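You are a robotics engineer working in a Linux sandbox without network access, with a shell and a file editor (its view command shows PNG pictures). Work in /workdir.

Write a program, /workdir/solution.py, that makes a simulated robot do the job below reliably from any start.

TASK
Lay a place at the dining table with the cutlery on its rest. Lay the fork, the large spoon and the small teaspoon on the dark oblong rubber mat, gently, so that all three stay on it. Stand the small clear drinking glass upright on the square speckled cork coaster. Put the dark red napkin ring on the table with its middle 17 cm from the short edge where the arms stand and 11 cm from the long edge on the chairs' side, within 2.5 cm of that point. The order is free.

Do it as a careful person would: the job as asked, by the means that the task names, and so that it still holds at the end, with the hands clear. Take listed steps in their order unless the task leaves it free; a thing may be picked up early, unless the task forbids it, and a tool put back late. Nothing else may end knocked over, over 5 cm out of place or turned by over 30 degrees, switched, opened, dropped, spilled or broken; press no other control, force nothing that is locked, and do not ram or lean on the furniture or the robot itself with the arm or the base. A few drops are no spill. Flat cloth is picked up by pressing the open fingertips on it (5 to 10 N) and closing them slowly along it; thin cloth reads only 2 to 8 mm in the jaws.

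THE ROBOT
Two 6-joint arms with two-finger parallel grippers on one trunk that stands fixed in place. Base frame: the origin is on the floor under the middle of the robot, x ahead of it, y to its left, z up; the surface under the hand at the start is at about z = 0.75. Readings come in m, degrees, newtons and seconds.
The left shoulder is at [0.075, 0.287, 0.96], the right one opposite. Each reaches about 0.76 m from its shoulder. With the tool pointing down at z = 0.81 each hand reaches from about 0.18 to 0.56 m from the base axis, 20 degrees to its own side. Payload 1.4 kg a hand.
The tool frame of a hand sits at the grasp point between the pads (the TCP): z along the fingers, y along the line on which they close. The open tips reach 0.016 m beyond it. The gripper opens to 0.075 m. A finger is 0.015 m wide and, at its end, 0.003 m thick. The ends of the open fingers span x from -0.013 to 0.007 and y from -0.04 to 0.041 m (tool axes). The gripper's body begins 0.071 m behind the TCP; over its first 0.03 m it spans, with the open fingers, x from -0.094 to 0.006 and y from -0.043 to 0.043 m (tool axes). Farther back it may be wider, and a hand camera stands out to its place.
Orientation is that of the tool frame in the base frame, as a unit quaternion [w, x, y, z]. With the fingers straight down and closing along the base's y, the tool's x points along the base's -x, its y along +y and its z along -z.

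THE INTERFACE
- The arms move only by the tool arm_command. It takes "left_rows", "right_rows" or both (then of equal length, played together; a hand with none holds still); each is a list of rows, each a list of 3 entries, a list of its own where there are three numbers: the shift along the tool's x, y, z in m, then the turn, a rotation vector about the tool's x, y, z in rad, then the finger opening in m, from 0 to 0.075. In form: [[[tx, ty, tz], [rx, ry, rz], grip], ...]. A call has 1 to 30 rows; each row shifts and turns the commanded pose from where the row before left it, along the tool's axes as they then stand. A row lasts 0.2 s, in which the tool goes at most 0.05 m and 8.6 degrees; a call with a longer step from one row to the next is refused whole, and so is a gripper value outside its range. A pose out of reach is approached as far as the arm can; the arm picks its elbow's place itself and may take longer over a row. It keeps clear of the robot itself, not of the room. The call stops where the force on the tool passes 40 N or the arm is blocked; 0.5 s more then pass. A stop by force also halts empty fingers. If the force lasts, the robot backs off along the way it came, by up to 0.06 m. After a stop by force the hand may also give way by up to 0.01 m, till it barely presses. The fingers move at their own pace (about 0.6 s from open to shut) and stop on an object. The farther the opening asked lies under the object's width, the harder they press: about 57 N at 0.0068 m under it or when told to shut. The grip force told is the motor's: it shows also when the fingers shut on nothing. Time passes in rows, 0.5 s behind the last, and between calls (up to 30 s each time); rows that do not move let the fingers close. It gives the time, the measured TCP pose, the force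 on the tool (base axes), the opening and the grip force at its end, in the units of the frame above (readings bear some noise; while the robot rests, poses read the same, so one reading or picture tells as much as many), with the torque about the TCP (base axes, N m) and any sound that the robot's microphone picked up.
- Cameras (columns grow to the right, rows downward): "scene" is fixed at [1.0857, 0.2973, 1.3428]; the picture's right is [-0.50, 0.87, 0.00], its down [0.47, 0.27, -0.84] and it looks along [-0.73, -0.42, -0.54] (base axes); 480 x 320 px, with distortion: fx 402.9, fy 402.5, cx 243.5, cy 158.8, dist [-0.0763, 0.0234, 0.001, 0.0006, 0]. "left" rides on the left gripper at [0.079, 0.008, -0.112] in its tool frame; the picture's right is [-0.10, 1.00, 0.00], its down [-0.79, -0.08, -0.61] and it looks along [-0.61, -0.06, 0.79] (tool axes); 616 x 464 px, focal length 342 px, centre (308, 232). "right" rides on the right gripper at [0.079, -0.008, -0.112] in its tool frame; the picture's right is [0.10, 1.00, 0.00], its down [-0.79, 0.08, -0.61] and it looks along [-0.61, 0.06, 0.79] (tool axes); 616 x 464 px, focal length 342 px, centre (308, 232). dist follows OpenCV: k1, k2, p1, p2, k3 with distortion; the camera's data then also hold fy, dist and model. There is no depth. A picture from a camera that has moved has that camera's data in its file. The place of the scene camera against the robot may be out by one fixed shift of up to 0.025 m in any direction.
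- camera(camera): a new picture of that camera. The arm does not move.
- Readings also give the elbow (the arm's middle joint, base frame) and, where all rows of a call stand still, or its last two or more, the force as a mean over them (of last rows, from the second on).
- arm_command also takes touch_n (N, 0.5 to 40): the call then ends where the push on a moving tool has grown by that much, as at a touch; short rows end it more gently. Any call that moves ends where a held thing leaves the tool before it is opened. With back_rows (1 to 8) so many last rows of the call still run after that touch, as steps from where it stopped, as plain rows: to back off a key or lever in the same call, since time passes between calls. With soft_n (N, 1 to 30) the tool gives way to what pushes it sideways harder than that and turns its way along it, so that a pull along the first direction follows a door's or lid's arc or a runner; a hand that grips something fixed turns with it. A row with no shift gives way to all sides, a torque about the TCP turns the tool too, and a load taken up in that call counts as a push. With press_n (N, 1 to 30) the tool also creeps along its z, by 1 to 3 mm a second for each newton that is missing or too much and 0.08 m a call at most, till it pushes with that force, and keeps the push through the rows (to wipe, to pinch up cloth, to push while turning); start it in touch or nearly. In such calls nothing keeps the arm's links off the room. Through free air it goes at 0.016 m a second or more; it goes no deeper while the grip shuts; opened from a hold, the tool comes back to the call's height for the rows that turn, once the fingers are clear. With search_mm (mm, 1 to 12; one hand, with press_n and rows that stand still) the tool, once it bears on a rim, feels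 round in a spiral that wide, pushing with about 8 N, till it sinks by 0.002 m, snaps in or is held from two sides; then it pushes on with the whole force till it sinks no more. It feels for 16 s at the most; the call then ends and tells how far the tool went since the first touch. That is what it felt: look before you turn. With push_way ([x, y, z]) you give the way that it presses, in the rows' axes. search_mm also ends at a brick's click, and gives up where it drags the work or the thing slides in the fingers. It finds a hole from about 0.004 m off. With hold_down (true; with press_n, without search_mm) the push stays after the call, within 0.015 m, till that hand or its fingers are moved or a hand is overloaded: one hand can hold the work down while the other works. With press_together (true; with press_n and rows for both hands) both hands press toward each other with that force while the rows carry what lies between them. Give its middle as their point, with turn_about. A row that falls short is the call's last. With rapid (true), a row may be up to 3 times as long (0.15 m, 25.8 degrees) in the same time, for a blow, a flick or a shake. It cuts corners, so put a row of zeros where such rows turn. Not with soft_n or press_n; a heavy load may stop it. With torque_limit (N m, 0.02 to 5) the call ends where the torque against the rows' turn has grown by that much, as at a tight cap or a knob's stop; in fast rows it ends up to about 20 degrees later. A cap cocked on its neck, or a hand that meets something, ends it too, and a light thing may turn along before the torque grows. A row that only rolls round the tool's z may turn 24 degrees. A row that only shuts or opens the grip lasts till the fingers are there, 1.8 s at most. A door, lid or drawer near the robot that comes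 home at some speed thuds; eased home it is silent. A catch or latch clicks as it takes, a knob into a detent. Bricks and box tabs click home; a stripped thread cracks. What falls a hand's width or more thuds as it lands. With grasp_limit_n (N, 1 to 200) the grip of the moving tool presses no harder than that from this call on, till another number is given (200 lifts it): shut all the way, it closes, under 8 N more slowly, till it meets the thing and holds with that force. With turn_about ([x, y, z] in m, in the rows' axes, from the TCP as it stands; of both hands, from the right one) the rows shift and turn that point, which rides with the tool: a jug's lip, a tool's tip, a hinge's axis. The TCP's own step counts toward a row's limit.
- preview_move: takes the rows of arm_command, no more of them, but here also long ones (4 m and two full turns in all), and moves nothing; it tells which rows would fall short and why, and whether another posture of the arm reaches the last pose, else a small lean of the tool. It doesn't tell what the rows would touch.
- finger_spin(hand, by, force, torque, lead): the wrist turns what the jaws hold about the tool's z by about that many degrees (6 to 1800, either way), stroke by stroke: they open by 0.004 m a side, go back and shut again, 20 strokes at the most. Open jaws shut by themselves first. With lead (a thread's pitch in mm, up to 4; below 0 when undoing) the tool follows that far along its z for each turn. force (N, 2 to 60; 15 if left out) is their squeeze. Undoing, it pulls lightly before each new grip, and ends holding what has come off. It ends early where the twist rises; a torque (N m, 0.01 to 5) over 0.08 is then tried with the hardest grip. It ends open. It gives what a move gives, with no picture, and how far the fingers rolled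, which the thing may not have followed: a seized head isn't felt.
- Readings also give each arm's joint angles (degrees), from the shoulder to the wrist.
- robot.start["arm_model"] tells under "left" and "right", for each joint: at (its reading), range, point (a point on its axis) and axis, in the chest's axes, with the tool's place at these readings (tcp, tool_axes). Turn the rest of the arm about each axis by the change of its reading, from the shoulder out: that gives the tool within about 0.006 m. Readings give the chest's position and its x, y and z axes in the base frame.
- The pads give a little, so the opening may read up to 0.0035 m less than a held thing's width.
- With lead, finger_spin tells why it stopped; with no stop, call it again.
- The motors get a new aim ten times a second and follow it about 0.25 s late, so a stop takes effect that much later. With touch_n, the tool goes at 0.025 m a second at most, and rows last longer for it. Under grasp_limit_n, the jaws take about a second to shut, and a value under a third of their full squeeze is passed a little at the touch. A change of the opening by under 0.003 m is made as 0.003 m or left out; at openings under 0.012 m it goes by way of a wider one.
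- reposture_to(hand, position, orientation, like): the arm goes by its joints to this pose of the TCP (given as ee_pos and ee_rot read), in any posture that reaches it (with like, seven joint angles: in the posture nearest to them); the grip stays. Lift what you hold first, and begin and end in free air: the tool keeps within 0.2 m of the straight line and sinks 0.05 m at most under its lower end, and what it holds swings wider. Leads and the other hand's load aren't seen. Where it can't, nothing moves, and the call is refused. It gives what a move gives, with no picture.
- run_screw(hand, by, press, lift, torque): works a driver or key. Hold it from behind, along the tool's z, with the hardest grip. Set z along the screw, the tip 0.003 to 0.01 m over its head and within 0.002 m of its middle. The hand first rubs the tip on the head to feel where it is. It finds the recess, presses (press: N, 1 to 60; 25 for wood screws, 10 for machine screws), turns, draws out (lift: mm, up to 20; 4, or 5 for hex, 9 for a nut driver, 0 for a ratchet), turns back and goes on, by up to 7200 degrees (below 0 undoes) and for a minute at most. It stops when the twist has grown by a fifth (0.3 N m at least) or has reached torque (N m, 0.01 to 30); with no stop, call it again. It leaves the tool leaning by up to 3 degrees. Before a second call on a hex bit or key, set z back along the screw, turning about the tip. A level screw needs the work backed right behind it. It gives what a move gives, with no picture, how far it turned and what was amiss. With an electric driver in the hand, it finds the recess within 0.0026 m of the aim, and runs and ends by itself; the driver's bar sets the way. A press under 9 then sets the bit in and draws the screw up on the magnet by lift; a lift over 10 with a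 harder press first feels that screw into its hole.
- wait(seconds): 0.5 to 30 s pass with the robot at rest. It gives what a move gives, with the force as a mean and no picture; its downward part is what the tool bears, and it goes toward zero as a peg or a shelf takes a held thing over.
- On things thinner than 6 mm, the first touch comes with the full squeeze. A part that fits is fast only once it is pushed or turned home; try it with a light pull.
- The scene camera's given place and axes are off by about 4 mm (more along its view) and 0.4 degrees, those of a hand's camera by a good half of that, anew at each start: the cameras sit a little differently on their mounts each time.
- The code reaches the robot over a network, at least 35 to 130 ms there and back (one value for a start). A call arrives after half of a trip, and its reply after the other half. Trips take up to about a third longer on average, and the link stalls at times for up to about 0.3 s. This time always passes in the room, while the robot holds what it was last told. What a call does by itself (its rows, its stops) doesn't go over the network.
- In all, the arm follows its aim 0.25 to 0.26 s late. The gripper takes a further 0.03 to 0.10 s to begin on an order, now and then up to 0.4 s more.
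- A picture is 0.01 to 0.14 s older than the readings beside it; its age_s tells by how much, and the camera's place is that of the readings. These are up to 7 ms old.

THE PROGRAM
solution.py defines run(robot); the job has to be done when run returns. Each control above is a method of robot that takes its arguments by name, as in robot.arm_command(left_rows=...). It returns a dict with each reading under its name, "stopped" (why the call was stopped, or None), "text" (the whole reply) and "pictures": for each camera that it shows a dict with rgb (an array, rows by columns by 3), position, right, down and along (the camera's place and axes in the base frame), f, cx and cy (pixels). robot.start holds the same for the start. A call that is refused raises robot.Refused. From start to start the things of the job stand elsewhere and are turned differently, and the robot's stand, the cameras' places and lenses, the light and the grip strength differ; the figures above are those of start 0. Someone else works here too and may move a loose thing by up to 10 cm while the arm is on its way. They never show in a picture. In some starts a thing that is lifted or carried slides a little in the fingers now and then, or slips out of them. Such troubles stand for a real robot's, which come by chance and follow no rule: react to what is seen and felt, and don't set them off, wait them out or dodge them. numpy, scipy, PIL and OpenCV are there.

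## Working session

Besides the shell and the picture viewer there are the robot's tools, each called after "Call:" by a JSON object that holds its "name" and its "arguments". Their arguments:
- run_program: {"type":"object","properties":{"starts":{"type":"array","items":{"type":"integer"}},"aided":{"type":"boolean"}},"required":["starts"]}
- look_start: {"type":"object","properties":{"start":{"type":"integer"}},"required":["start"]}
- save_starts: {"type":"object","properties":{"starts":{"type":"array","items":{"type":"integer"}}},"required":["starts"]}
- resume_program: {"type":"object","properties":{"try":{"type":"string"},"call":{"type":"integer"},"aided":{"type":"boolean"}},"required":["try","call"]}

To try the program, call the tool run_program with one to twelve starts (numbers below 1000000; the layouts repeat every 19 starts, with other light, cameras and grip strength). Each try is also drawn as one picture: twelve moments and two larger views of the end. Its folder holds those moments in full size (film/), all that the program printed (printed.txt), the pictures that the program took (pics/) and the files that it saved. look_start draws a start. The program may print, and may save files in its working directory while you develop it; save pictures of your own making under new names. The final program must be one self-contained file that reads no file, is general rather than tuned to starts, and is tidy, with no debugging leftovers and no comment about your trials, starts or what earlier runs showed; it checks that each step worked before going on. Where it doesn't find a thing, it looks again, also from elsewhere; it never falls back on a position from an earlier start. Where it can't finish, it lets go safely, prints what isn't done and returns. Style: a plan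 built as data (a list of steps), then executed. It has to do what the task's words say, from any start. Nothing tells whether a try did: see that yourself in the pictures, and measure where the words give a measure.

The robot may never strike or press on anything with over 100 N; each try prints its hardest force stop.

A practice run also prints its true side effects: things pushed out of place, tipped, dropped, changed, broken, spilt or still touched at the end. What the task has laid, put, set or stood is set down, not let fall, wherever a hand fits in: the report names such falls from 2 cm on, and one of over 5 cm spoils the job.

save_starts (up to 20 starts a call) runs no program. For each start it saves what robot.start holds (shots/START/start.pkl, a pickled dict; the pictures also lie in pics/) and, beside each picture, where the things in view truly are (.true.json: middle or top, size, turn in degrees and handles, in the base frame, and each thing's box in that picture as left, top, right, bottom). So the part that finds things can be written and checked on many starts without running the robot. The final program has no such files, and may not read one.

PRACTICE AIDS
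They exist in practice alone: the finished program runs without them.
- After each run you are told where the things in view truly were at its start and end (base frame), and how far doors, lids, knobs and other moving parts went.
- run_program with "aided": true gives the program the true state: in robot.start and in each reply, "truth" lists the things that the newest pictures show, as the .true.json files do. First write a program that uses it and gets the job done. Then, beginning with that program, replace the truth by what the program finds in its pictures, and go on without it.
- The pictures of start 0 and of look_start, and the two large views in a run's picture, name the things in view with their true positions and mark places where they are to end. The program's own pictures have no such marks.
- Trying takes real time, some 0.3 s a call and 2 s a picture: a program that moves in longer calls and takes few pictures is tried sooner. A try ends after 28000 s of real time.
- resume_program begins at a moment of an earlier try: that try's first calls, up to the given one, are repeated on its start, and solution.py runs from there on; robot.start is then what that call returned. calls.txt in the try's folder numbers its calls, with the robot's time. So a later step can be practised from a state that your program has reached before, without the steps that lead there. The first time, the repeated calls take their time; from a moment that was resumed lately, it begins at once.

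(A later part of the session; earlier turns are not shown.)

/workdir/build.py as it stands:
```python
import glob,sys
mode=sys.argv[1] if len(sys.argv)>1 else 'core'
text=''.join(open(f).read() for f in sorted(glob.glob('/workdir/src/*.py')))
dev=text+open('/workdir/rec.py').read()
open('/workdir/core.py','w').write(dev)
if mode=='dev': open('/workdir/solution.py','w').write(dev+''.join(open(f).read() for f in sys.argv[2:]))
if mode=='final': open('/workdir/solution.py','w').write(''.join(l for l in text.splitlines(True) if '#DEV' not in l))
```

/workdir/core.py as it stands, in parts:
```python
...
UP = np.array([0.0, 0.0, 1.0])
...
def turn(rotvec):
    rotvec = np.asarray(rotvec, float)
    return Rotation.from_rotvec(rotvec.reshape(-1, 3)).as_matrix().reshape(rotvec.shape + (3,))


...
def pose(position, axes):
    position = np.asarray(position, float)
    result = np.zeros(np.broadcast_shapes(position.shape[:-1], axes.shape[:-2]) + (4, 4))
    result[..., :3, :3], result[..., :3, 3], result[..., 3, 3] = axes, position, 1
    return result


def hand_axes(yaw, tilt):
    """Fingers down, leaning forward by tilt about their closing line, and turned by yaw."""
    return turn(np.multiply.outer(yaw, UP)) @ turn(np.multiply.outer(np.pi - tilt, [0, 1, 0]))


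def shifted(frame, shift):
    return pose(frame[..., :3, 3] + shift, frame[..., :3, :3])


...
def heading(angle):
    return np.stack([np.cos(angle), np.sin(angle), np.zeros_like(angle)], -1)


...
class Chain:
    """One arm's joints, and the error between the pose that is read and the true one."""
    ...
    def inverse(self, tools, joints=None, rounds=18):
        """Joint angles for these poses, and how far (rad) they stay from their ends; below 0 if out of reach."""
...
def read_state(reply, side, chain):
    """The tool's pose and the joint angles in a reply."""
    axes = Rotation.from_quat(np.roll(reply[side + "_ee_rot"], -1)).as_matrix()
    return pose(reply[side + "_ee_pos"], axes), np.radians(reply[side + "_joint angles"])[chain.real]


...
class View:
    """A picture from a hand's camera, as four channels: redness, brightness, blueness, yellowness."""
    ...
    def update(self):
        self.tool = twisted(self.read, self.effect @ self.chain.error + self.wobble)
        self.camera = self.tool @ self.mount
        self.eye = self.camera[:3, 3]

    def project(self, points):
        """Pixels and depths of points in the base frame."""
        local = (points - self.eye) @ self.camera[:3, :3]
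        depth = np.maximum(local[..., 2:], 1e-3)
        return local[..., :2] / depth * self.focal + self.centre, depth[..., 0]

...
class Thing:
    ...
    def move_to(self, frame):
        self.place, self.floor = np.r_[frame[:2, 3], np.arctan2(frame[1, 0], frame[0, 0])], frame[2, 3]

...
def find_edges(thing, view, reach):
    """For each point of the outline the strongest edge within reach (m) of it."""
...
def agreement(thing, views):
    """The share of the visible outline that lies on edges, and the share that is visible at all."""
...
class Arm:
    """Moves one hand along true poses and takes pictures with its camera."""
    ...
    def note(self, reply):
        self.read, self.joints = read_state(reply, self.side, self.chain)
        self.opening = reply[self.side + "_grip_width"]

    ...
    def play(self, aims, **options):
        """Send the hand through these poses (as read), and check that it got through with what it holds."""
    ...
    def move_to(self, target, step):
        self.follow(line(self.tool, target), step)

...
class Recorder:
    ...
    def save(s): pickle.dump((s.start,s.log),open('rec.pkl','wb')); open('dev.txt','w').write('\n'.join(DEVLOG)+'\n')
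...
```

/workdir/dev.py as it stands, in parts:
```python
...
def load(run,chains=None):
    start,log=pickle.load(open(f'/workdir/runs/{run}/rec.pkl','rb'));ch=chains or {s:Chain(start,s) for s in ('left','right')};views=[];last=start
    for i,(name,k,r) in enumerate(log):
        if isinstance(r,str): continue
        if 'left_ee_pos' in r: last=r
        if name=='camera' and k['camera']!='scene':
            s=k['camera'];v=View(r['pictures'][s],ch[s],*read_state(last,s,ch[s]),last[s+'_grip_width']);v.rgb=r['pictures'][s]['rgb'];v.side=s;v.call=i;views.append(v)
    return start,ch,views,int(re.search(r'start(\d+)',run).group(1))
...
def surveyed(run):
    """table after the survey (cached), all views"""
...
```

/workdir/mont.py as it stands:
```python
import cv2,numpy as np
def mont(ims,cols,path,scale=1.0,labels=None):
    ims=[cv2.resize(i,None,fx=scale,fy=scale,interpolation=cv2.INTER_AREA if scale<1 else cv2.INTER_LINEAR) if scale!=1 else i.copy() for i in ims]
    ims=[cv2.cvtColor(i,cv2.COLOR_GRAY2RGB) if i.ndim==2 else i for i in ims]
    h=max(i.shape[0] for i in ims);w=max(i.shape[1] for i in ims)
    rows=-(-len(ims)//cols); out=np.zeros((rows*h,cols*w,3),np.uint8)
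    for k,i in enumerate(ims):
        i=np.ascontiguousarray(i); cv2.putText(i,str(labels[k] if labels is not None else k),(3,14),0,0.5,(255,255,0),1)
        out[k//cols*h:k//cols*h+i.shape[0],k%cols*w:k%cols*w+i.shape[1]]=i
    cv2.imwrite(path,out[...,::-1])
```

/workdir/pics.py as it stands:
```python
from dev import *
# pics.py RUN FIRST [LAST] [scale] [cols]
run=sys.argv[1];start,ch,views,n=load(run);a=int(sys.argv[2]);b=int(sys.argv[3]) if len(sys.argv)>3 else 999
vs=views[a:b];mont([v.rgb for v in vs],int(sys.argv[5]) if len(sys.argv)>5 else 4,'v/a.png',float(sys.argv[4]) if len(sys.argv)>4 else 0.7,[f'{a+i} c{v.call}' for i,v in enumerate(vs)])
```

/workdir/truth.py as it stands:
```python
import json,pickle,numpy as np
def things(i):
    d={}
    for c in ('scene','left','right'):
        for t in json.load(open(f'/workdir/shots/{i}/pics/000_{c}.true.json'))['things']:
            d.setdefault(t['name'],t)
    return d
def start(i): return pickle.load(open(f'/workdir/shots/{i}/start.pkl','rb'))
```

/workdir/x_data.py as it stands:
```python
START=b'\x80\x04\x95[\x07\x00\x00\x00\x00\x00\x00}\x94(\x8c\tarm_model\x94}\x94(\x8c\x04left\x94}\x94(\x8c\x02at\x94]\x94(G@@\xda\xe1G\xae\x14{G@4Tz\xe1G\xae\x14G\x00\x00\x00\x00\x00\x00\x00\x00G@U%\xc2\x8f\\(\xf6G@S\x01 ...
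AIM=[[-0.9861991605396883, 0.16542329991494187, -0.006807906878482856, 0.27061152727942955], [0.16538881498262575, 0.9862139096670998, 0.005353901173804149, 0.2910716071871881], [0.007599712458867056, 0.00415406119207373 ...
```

```bash
cd /workdir && grep -v "locate .* 13 " runs/011_start20/dev.txt | head -14 | cut -c1-150; grep -h STOPPED runs/011_start20/dev.txt | sed -e 's/.*chest axes//' | cut -c60-400; python3 - <<'E'
from dev import *
import matplotlib
E
python3 - <<'E'
from dev import *
rows=[]
for run in ['009_start19']+['011_start%d'%i for i in (20,21,22,26)]:
    start,log=pickle.load(open(f'runs/{run}/rec.pkl','rb'))
    ch={s:Chain(start,s) for s in('left','right')};aim={s:read_state(start,s,ch[s])[0] for s in ch};bad={s:False for s in ch};last=dict(aim)
    for i,(name,k,r) in enumerate(log):
        if name!='arm_command' or isinstance(r,str): continue
        s='left' if 'left_rows' in k else 'right'
        for row in k[s+'_rows']: aim[s]=aim[s]@pose(row[0],turn(row[1]))
        rd,j=read_state(r,s,ch[s])
        if r['stopped']: bad[s]=True
        if not bad[s]:
            a,b=ch[s].inverse(np.array([aim[s],rd]))[0];rows.append([np.degrees(j[2]),*np.degrees(a-b),np.linalg.norm(r[s+'_ft_force'])])
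rows=np.array(rows)
for lo,hi in ((15,30),(30,35),(35,40),(40,45),(45,50),(50,60),(60,80),(80,110),(110,170)):
    m=rows[(rows[:,0]>=lo)&(rows[:,0]<hi)]
    if len(m): print(lo,hi,len(m),'rms lead',np.round(np.sqrt((m[:,1:7]**2).mean(0)),2).tolist(),'mean',np.round(m[:,1:7].mean(0),1).tolist(),'F %.0f'%m[:,7].max())
E
python3 pics.py 011_start20 13 21 0.68 4
```

```text
travel right 38 top 1.008
survey [7, 6] {'table': [225, -363], 'mat': [406, -80], 'coaster': [381, 129], 'pill box': [476, 318], 'fork': [384, -179], 'spoon': [382, -240], 'tea
choose spoon ['inf', '0.0']
== spoon right  yaw -1 tilt 0
travel right 45 top 0.981
  locate spoon 1 ['1.14'] [-2.8  0.8]
near d[-0.5, 0.0, -0.1] r[0.1, -0.2, -0.0] F[0, -1, 2] w34.3
  locate spoon 1 ['0.15', '0.36', '0.32'] [-124.2   57.9]
  locate spoon 1 ['0.18', '0.47', '0.41'] [ 71.3 104.7]
!! the spoon is not to be seen where it was
  locate spoon 1 ['0.15', '0.71', '0.70'] [-25.7 -39.5]
choose spoon ['inf', '0.4']
== spoon right  yaw 1 tilt 16
travel right 17 top 0.848
pped in row 7 (right hand): the held thing left the tool; the commanded pose is now the measured one
ps so far: 1, the hardest at 40 N | stopped in row 6 (right hand): the force on the tool passed its limit at 40 N (the readi
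15 30 10 rms lead [0.19, 1.16, 2.35, 1.65, 0.24, 0.39] mean [0.1, -0.8, 1.2, -0.8, 0.0, 0.3] F 13
30 35 25 rms lead [0.2, 1.14, 1.5, 0.8, 0.25, 0.33] mean [0.2, -0.6, 0.8, -0.3, 0.0, -0.1] F 15
35 40 21 rms lead [0.17, 1.04, 0.8, 0.59, 0.23, 0.31] mean [0.1, -0.4, 0.3, -0.2, 0.1, 0.1] F 17
40 45 28 rms lead [0.28, 0.67, 0.66, 0.54, 0.28, 0.26] mean [-0.1, 0.1, 0.1, -0.2, 0.1, 0.0] F 15
45 50 51 rms lead [0.2, 0.82, 0.77, 0.52, 0.24, 0.32] mean [-0.0, 0.4, -0.2, -0.1, 0.0, 0.1] F 15
50 60 50 rms lead [0.23, 0.91, 0.78, 0.62, 0.26, 0.39] mean [0.0, -0.1, -0.2, 0.2, -0.0, -0.1] F 15
60 80 93 rms lead [0.21, 0.92, 0.64, 0.54, 0.26, 0.31] mean [0.1, -0.0, 0.3, -0.2, 0.0, 0.1] F 13
80 110 154 rms lead [0.24, 0.74, 0.52, 0.5, 0.32, 0.34] mean [0.0, 0.3, -0.1, -0.0, -0.0, 0.0] F 9
110 170 87 rms lead [0.24, 0.72, 0.5, 0.62, 0.33, 0.37] mean [-0.0, -0.2, 0.2, -0.1, -0.1, -0.1] F 8Traceback (most recent call last):
  File "<stdin>", line 2, in <module>
ModuleNotFoundError: No module named 'matplotlib'
```

View /workdir/v/a.png

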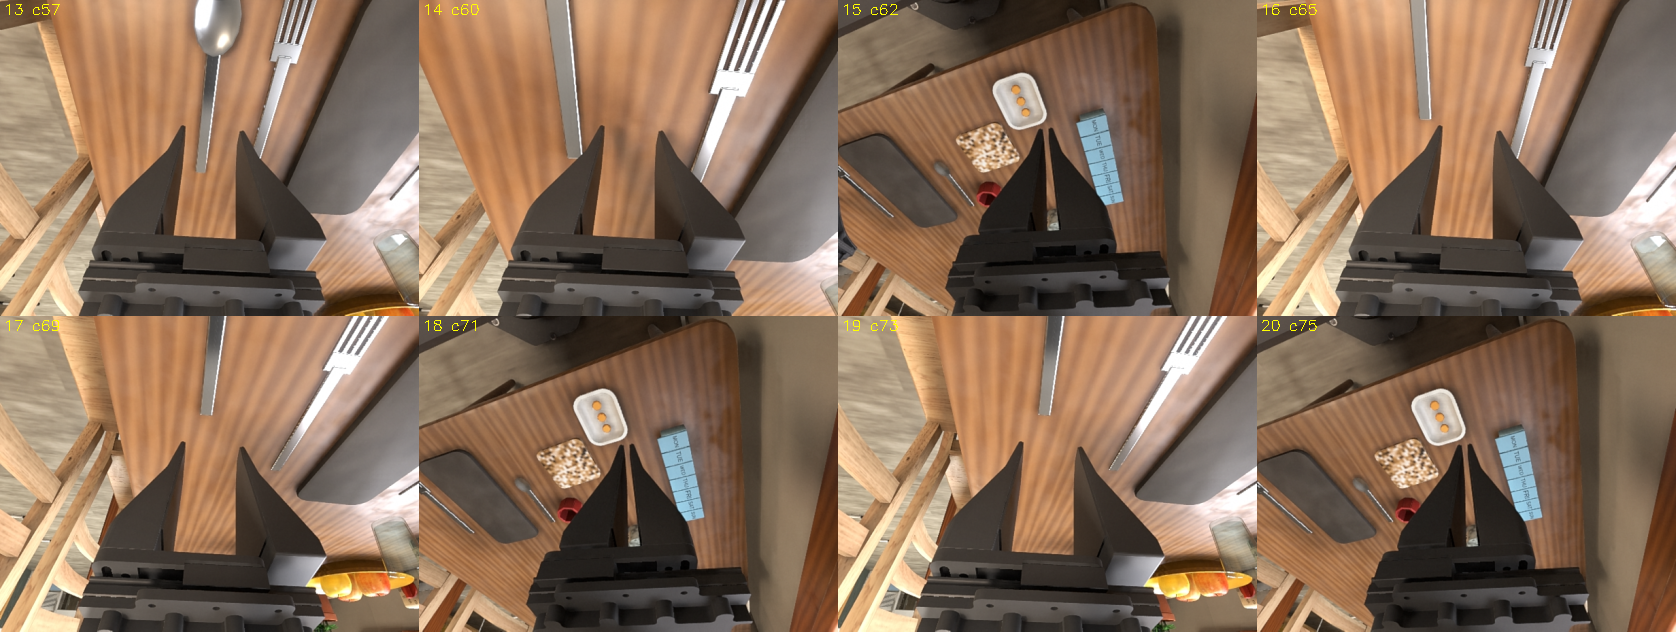

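```bash
cd /workdir && grep -v "locate .* 13 " runs/011_start21/dev.txt | cut -c1-110 | grep -v "^travel" | awk '/== ring/{exit} {print}' | tail -n +2 | grep -v "^shut\|^choose"
```

```text
== spoon right  yaw -1 tilt 0
  locate spoon 1 ['1.14'] [-1.3  2.1]
near d[1.1, -0.6, 0.4] r[-0.1, -0.2, 0.1] F[-1, 0, 3] w33.7
  locate spoon 1 ['1.14'] [-0.5 -0.2]
down d[0.6, -0.5, -0.1] r[-0.1, -0.1, 0.2] F[0, 0, 5] w33.3
lifted d[-0.2, -1.9, 24.2] r[-0.5, 0.2, 0.1] F[0, 0, -2] w11.5
  locate mat 1 ['1.11'] [-5.3  2.1]
near d[0.6, -0.6, -1.3] r[-0.1, -0.0, 0.2] F[0, 1, 0] w11.5
down d[1.3, -1.0, 0.5] r[0.0, -0.1, 0.0] F[2, 1, 3] w11.5
  locate mat 1 ['1.12'] [ 4.7 -0.5]
  locate spoon 1 ['1.14'] [-4.   0.5]
== fork right  yaw -1 tilt 8
  locate fork 1 ['1.14'] [ 1.2 -0.3]
near d[0.3, 1.2, -0.7] r[-0.0, -0.0, 0.3] F[0, 0, 1] w34.4
  locate fork 1 ['1.15'] [-1.9 -0. ]
down d[0.1, 0.6, -0.2] r[0.2, -0.3, 0.0] F[-1, 0, 3] w34.4
lifted d[-1.7, -0.7, 23.3] r[-0.4, 0.2, 0.0] F[2, 0, -2] w11.5
  locate mat 1 ['1.09'] [-2.3  0.7]
near d[0.6, 0.4, -1.1] r[0.0, 0.1, 0.0] F[1, 0, 2] w11.5
down d[1.2, 0.4, 0.5] r[0.1, -0.1, 0.0] F[4, 3, 5] w11.5
  locate mat 1 ['1.12'] [ 3.3 -0.1]
  locate fork 1 ['1.13'] [-2.1  0.8]
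== teaspoon left  yaw -1 tilt 0
  locate teaspoon 1 ['1.15'] [-1.5 -1.8]
near d[0.1, 0.2, 0.7] r[0.1, 0.1, -0.1] F[0, 0, 2] w32.6
  locate teaspoon 1 ['1.15'] [ 0.6 -0.1]
down d[1.1, -0.3, 0.5] r[0.0, -0.4, -0.1] F[1, -1, 3] w32.6
lifted d[-0.3, 0.5, 23.0] r[0.2, 0.4, -0.1] F[0, 0, -2] w9.6
  locate mat 1 ['1.15'] [-3.7 -5.3]
near d[0.0, 0.7, -1.7] r[0.1, -0.0, 0.0] F[4, -2, 1] w9.6
down d[-0.1, 0.6, 1.0] r[-0.1, -0.1, 0.1] F[-1, 1, 5] w9.6
  locate mat 1 ['1.15'] [0.6 1.1]
  locate teaspoon 1 ['1.13'] [0.  0.4]
```

```bash
cd /workdir && grep -v "locate .* 13 " runs/011_start21/dev.txt | cut -c1-200 | awk '/== ring/{p=1} p' | grep -v "^shut\|^choose\|^near" ; grep "^survey" runs/011_start21/dev.txt | head -1
```

```text
== ring left  yaw -70 tilt 28
travel left 63 top 0.850
  locate ring 1 ['1.15'] [-1.   3.2]
  locate ring 1 ['1.15'] [-0.4 -1.3]
  locate ring 1 ['1.11'] [0.4 1.2]
down d[-1.4, 0.1, -0.2] r[-0.1, 0.2, -0.1] F[0, 0, 3] w65.9
lifted d[-2.7, -0.5, 23.7] r[-0.1, 0.6, -0.1] F[1, 0, -2] w43.7
travel left 97 top 0.811
down d[1.3, -2.4, 5.8] r[-0.5, -0.6, -0.2] F[-4, 5, 1] w43.7
  locate ring 1 ['1.11'] [ 4.2 -5.5]
== glass left  yaw -40 tilt 42
travel left 63 top 0.884
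  locate glass 1 ['0.99'] [ 2.2 -2.3]
  locate glass 1 ['0.92', '0.77', '0.31'] [-2.5 -1.3]
  locate glass 1 ['0.89', '0.74', '0.45'] [ 3.3 -0.1]
down d[0.6, -0.7, -1.5] r[-0.1, -0.4, -0.1] F[8, -2, 0] w74.7
lifted d[-1.2, -0.2, 20.3] r[0.2, 0.3, -0.1] F[-4, 1, -3] w56.6
travel left 77 top 0.840
  locate coaster 1 ['0.97'] [-1.8 -1.8]
down d[-0.4, 0.7, -1.9] r[0.1, -0.0, 0.1] F[0, 1, 4] w56.6
  locate coaster 1 ['0.94', '0.36'] [0.3 1. ]
  locate glass 1 ['0.89', '0.72', '0.31'] [-2.9  3.8]
travel left 15 top 0.989
survey [7, 6] {'table': [241, -265], 'mat': [410, 21], 'coaster': [301, 145], 'pill box': [486, 418], 'fork': [432, 25], 'spoon': [390, -5], 'teaspoon': [367, 52], 'ring': [418, -160], 'glass': [297, 
travel right 15 top 0.992
survey [7, 6] {'table': [242, -263], 'mat': [420, 22], 'coaster': [301, 146], 'pill box': [487, 419], 'fork': [399, -77], 'spoon': [398, -137], 'teaspoon': [453, 121], 'ring': [473, 274], 'glass': [645, 42]}
```

```bash
cd /workdir && cat > x_sing.py <<'E'


def run(robot):
    robot = Recorder(robot)
    st = pickle.loads(START)
    arm = Arm.__new__(Arm); arm.robot, arm.side, arm.chain = robot, 'left', Chain(st, 'left')
    arm.thing = None; arm.load = 0.0; arm.grip = 0.004
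    arm.note(robot.wait(seconds=0.5)); arm.aim = np.array(AIM)
    rs = np.arange(0.45, 0.64, 0.001)
    ps = pose(np.c_[arm.chain.points[0, :2] + rs[:, None] * heading(np.radians(-30))[:2], 0.9 + 0 * rs], hand_axes(np.radians(-60), np.radians(30)))
    q3s = np.degrees(arm.chain.inverse(ps)[0][:, 2])
    for q3, step in ((58, 0.018), (50, 0.018), (44, 0.018), (38, 0.018), (33, 0.018), (33, 0.005)):
        i = np.argmin(abs(q3s - q3)); far, home = ps[i], ps[max(0, i - 55)]
        arm.move_to(far, 0.018)
        for k in range(4):
            arm.play(shifted(far, 0.003 * (-1) ** k * UP)[None])
        arm.note(robot.wait(seconds=3)); robot.camera(camera='left')
        arm.move_to(home, step); robot.camera(camera='left')
        for w in (0.5, 2):
            arm.note(robot.wait(seconds=w)); robot.camera(camera='left')
        robot.save()
E
python3 build.py dev x_data.py x_sing.py; cat > t27.py <<'E'
from dev import *
from scipy.optimize import least_squares
tb,views,n=surveyed('011_start22');ch=[v.chain for v in views if v.side=='left'][0];v0=[v for v in views if v.side=='left'][0]
_,log=pickle.load(open(f'runs/{sys.argv[1]}/rec.pkl','rb'));k=0
for name,kw,r in log:
    if 'left_ee_pos' in r: last=r
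    if name!='camera': continue
    d=r['pictures']['left'];read,j=read_state(last,'left',ch);v=View(d,ch,read,j,0.004)
    ths=[tb.things[k] for k in('mat','teaspoon','spoon','fork')]
    for reach in (0.03,0.02,0.012,0.006,0.004):
        P=[];N=[];Q=[]
        for t in ths[:1 if reach>0.01 else 4]:
            e=find_edges(t,v,reach);u=e['strength']>0.3;P.append(e['points'][u]);N.append(e['normals'][u]);Q.append(v.project(e['points'][u])[0]+e['normals'][u]*e['miss'][u,None])
        P,N,Q=map(np.concatenate,(P,N,Q))
        def res(w): v.wobble=w;v.update();return np.r_[np.sum((v.project(P)[0]-Q)*N,1),w/[.01,.01,.01,.03,.03,.03]]
        w=least_squares(res,v.wobble,loss='cauchy',x_scale=0.01).x;res(w)
    print('  '*(k%4>0),'t%.1f'%last['t'],'q3 %.0f'%np.degrees(j[2]),'read',np.round(read[:3,3]*1000).astype(int).tolist(),'true-model',np.round(w[:3]*1000,1).tolist(),np.round(np.degrees(w[3:]),1).tolist(),'%.2f'%agreement(ths[0],[v])[0],np.round(last['left_ft_force']).astype(int).tolist());k+=1
E
```

```text
(no output)
```

Call:
{"name": "resume_program", "arguments": {"try": "011_start22", "call": 54}}

```text
start 22: the program ran to its end; ended at 142 s after 79 calls; force stops 0; side effects: none; picture: runs/017_start22/film.png
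truly, at the start (base frame, m): table fork middle [0.4, -0.12, 0.752], turned -180.0 degrees; drip mat middle [0.42, -0.02, 0.756], turned 90.0 degrees; table spoon middle [0.4, -0.18, 0.753], turned 180.0 degrees; teaspoon middle [0.45, 0.08, 0.752], turned 180.0 degrees; napkin ring middle [0.575, 0.178, 0.765], turned 79.0 degrees; left table setting top [0.57, -0.13, 0.75], turned 90.0 degrees; juice glass middle [0.603, 0.053, 0.793], turned -46.0 degrees; coaster middle [0.308, 0.139, 0.753], turned 6.0 degrees; vitamin tablet middle [0.32, 0.28, 0.757], turned 0.0 degrees; vitamin tablet middle [0.3, 0.28, 0.757], turned 0.0 degrees; vitamin tablet middle [0.34, 0.28, 0.757], turned 0.0 degrees; vitamin dish middle [0.32, 0.28, 0.757], turned 0.0 degrees; mon lid middle [0.39, 0.376, 0.772], turned to -0.0 degrees (shut 0.0, open 110.0); tue lid middle [0.42, 0.376, 0.772], turned to -0.0 degrees (shut 0.0, open 110.0); wed lid middle [0.45, 0.376, 0.772], turned to -0.0 degrees (shut 0.0, open 110.0); salt shaker middle [0.6, 0.25, 0.792], turned 0.0 degrees
truly, at the end (base frame, m): table fork middle [0.4, -0.12, 0.752], turned -180.0 degrees; drip mat middle [0.42, -0.02, 0.756], turned 90.0 degrees; table spoon middle [0.4, -0.18, 0.753], turned 180.0 degrees; teaspoon middle [0.45, 0.08, 0.752], turned 180.0 degrees; napkin ring middle [0.575, 0.178, 0.765], turned 79.0 degrees; left table setting top [0.57, -0.13, 0.75], turned 90.0 degrees; juice glass middle [0.603, 0.053, 0.793], turned -46.0 degrees; coaster middle [0.308, 0.139, 0.753], turned 6.0 degrees; salt shaker middle [0.6, 0.25, 0.792], turned 0.0 degrees; pepper shaker middle [0.66, 0.25, 0.792], turned 0.0 degrees; mug middle [0.789, -0.066, 0.798], turned -60.0 degrees; vitamin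 tablet middle [0.34, 0.28, 0.757], turned 0.0 degrees; vitamin tablet middle [0.32, 0.28, 0.757], turned 0.0 degrees; vitamin dish middle [0.32, 0.28, 0.757], turned 0.0 degrees; vitamin tablet middle [0.3, 0.28, 0.757], turned 0.0 degrees; fri lid middle [0.51, 0.376, 0.772], turned to -0.0 degrees (shut 0.0, open 110.0)
truly, parts that move: mon lid turns from 0 (shut) to 110 (open) degrees: -0 at the start, -0 to -0 on the way, -0 at the end; tue lid turns from 0 (shut) to 110 (open) degrees: -0 at the start, -0 to -0 on the way, -0 at the end; wed lid turns from 0 (shut) to 110 (open) degrees: -0 at the start, -0 to -0 on the way, -0 at the end; thu lid turns from 0 (shut) to 110 (open) degrees: -0 at the start, -0 to -0 on the way, -0 at the end; fri lid turns from 0 (shut) to 110 (open) degrees: -0 at the start, -0 to -0 on the way, -0 at the end; sat lid turns from 0 (shut) to 110 (open) degrees: -0 at the start, -0 to -0 on the way, -0 at the end
```

```bash
cd /workdir && python3 t27.py $(ls runs | tail -1)
```

```text
 t63.1 q3 58 read [525, 32, 901] true-model [-1.9, 1.9, -0.9] [0.2, -0.3, 0.5] 1.00 [1, 0, 2]
   t65.0 q3 82 read [476, 60, 898] true-model [-1.4, -0.7, -0.6] [0.4, -0.0, 0.1] 1.00 [6, -4, 1]
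   t66.1 q3 82 read [476, 60, 897] true-model [-1.3, -0.8, -0.6] [0.4, -0.0, 0.1] 1.00 [5, -2, 0]
   t68.8 q3 82 read [476, 60, 897] true-model [-1.1, -0.6, -0.6] [0.4, 0.0, 0.1] 1.00 [4, -3, 0]
 t77.3 q3 50 read [537, 25, 901] true-model [-2.4, 2.3, -1.8] [0.1, -0.3, 0.5] 1.00 [2, 0, 1]
   t79.2 q3 77 read [489, 53, 897] true-model [-0.7, -0.8, -1.7] [0.3, 0.0, 0.1] 1.00 [9, -6, 1]
   t80.4 q3 78 read [488, 53, 896] true-model [-1.4, -1.3, -1.5] [0.3, -0.0, 0.2] 1.00 [5, -3, 1]
   t83.0 q3 78 read [488, 53, 896] true-model [-1.2, -1.4, -1.9] [0.3, -0.1, 0.2] 1.00 [5, -3, 0]
 t91.8 q3 44 read [544, 21, 902] true-model [-2.7, 1.6, -2.9] [0.1, -0.2, 0.4] 1.00 [0, 0, 2]
   t93.8 q3 74 read [496, 49, 897] true-model [-1.5, -1.3, -2.1] [0.3, -0.1, 0.3] 1.00 [8, -5, 1]
   t94.9 q3 74 read [496, 49, 897] true-model [-1.9, -1.3, -1.8] [0.2, -0.2, 0.3] 1.00 [4, -2, 0]
   t97.6 q3 74 read [496, 49, 897] true-model [-2.0, -1.2, -1.8] [0.2, -0.2, 0.3] 1.00 [4, -1, 0]
 t106.2 q3 39 read [549, 18, 898] true-model [-2.9, 2.2, -3.7] [0.1, -0.1, 0.3] 1.00 [2, -1, 1]
   t108.0 q3 72 read [497, 47, 891] true-model [-1.5, -0.0, -1.8] [0.3, -0.1, 0.3] 1.00 [-1, 1, -3]
   t109.2 q3 72 read [497, 47, 891] true-model [-1.1, -0.1, -2.0] [0.3, -0.0, 0.3] 1.00 [-1, 1, -3]
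   t111.8 q3 72 read [497, 47, 891] true-model [-1.6, -0.3, -2.1] [0.3, -0.1, 0.4] 1.00 [-1, 0, -2]
 t120.4 q3 34 read [552, 16, 897] true-model [-5.1, 3.4, -4.3] [0.1, -0.1, 0.4] 1.00 [-3, 1, 0]
   t122.0 q3 70 read [503, 44, 889] true-model [-17.5, 8.6, -21.5] [2.4, 3.2, 0.1] 1.00 [1, -1, -2]
   t123.2 q3 70 read [504, 44, 889] true-model [-2.2, -1.0, -2.3] [0.3, -0.2, 0.3] 1.00 [-1, 1, -3]
   t125.8 q3 70 read [504, 43, 891] true-model [-2.1, -0.5, -2.0] [0.3, -0.2, 0.3] 1.00 [0, 0, -2]
 t134.4 q3 35 read [552, 16, 894] true-model [-5.2, 3.7, -3.3] [0.2, -0.2, 0.5] 1.00 [-2, 2, -1]
   t137.7 q3 68 read [505, 43, 896] true-model [-1.9, 0.3, -2.1] [0.2, -0.3, 0.5] 1.00 [4, -2, 0]
   t138.8 q3 68 read [505, 43, 896] true-model [-1.9, -0.7, -2.0] [0.2, -0.2, 0.3] 1.00 [5, -3, 0]
   t141.5 q3 68 read [505, 43, 896] true-model [-1.7, -0.8, -2.2] [0.2, -0.2, 0.3] 1.00 [4, -2, 0]
```

```bash
cd /workdir && ls && wc -l src/*
```

```text
build.py
core.py
dev.py
fitbox.py
kin0.py
leads.py
mont.py
old
pics
pics.py
rec.py
runs
shots
solution.py
src
src_v1
start0
t10.py
t11.py
t12.py
t13.py
t14.py
t15.py
t16.py
t17.py
t18.py
t19.py
t2.py
t20.py
t21.py
t22.py
t23.py
t24.py
t25.py
t26.py
t27.py
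t5.py
t8.py
t9.py
truth.py
v
x_data.py
x_sing.py
x_survey.py
x_sync.py
  113 src/a_head.py
   89 src/b_kin.py
  340 src/c_view.py
  131 src/d_table.py
  103 src/e_arm.py
  111 src/f_plan.py
  341 src/g_job.py
 1228 total
```

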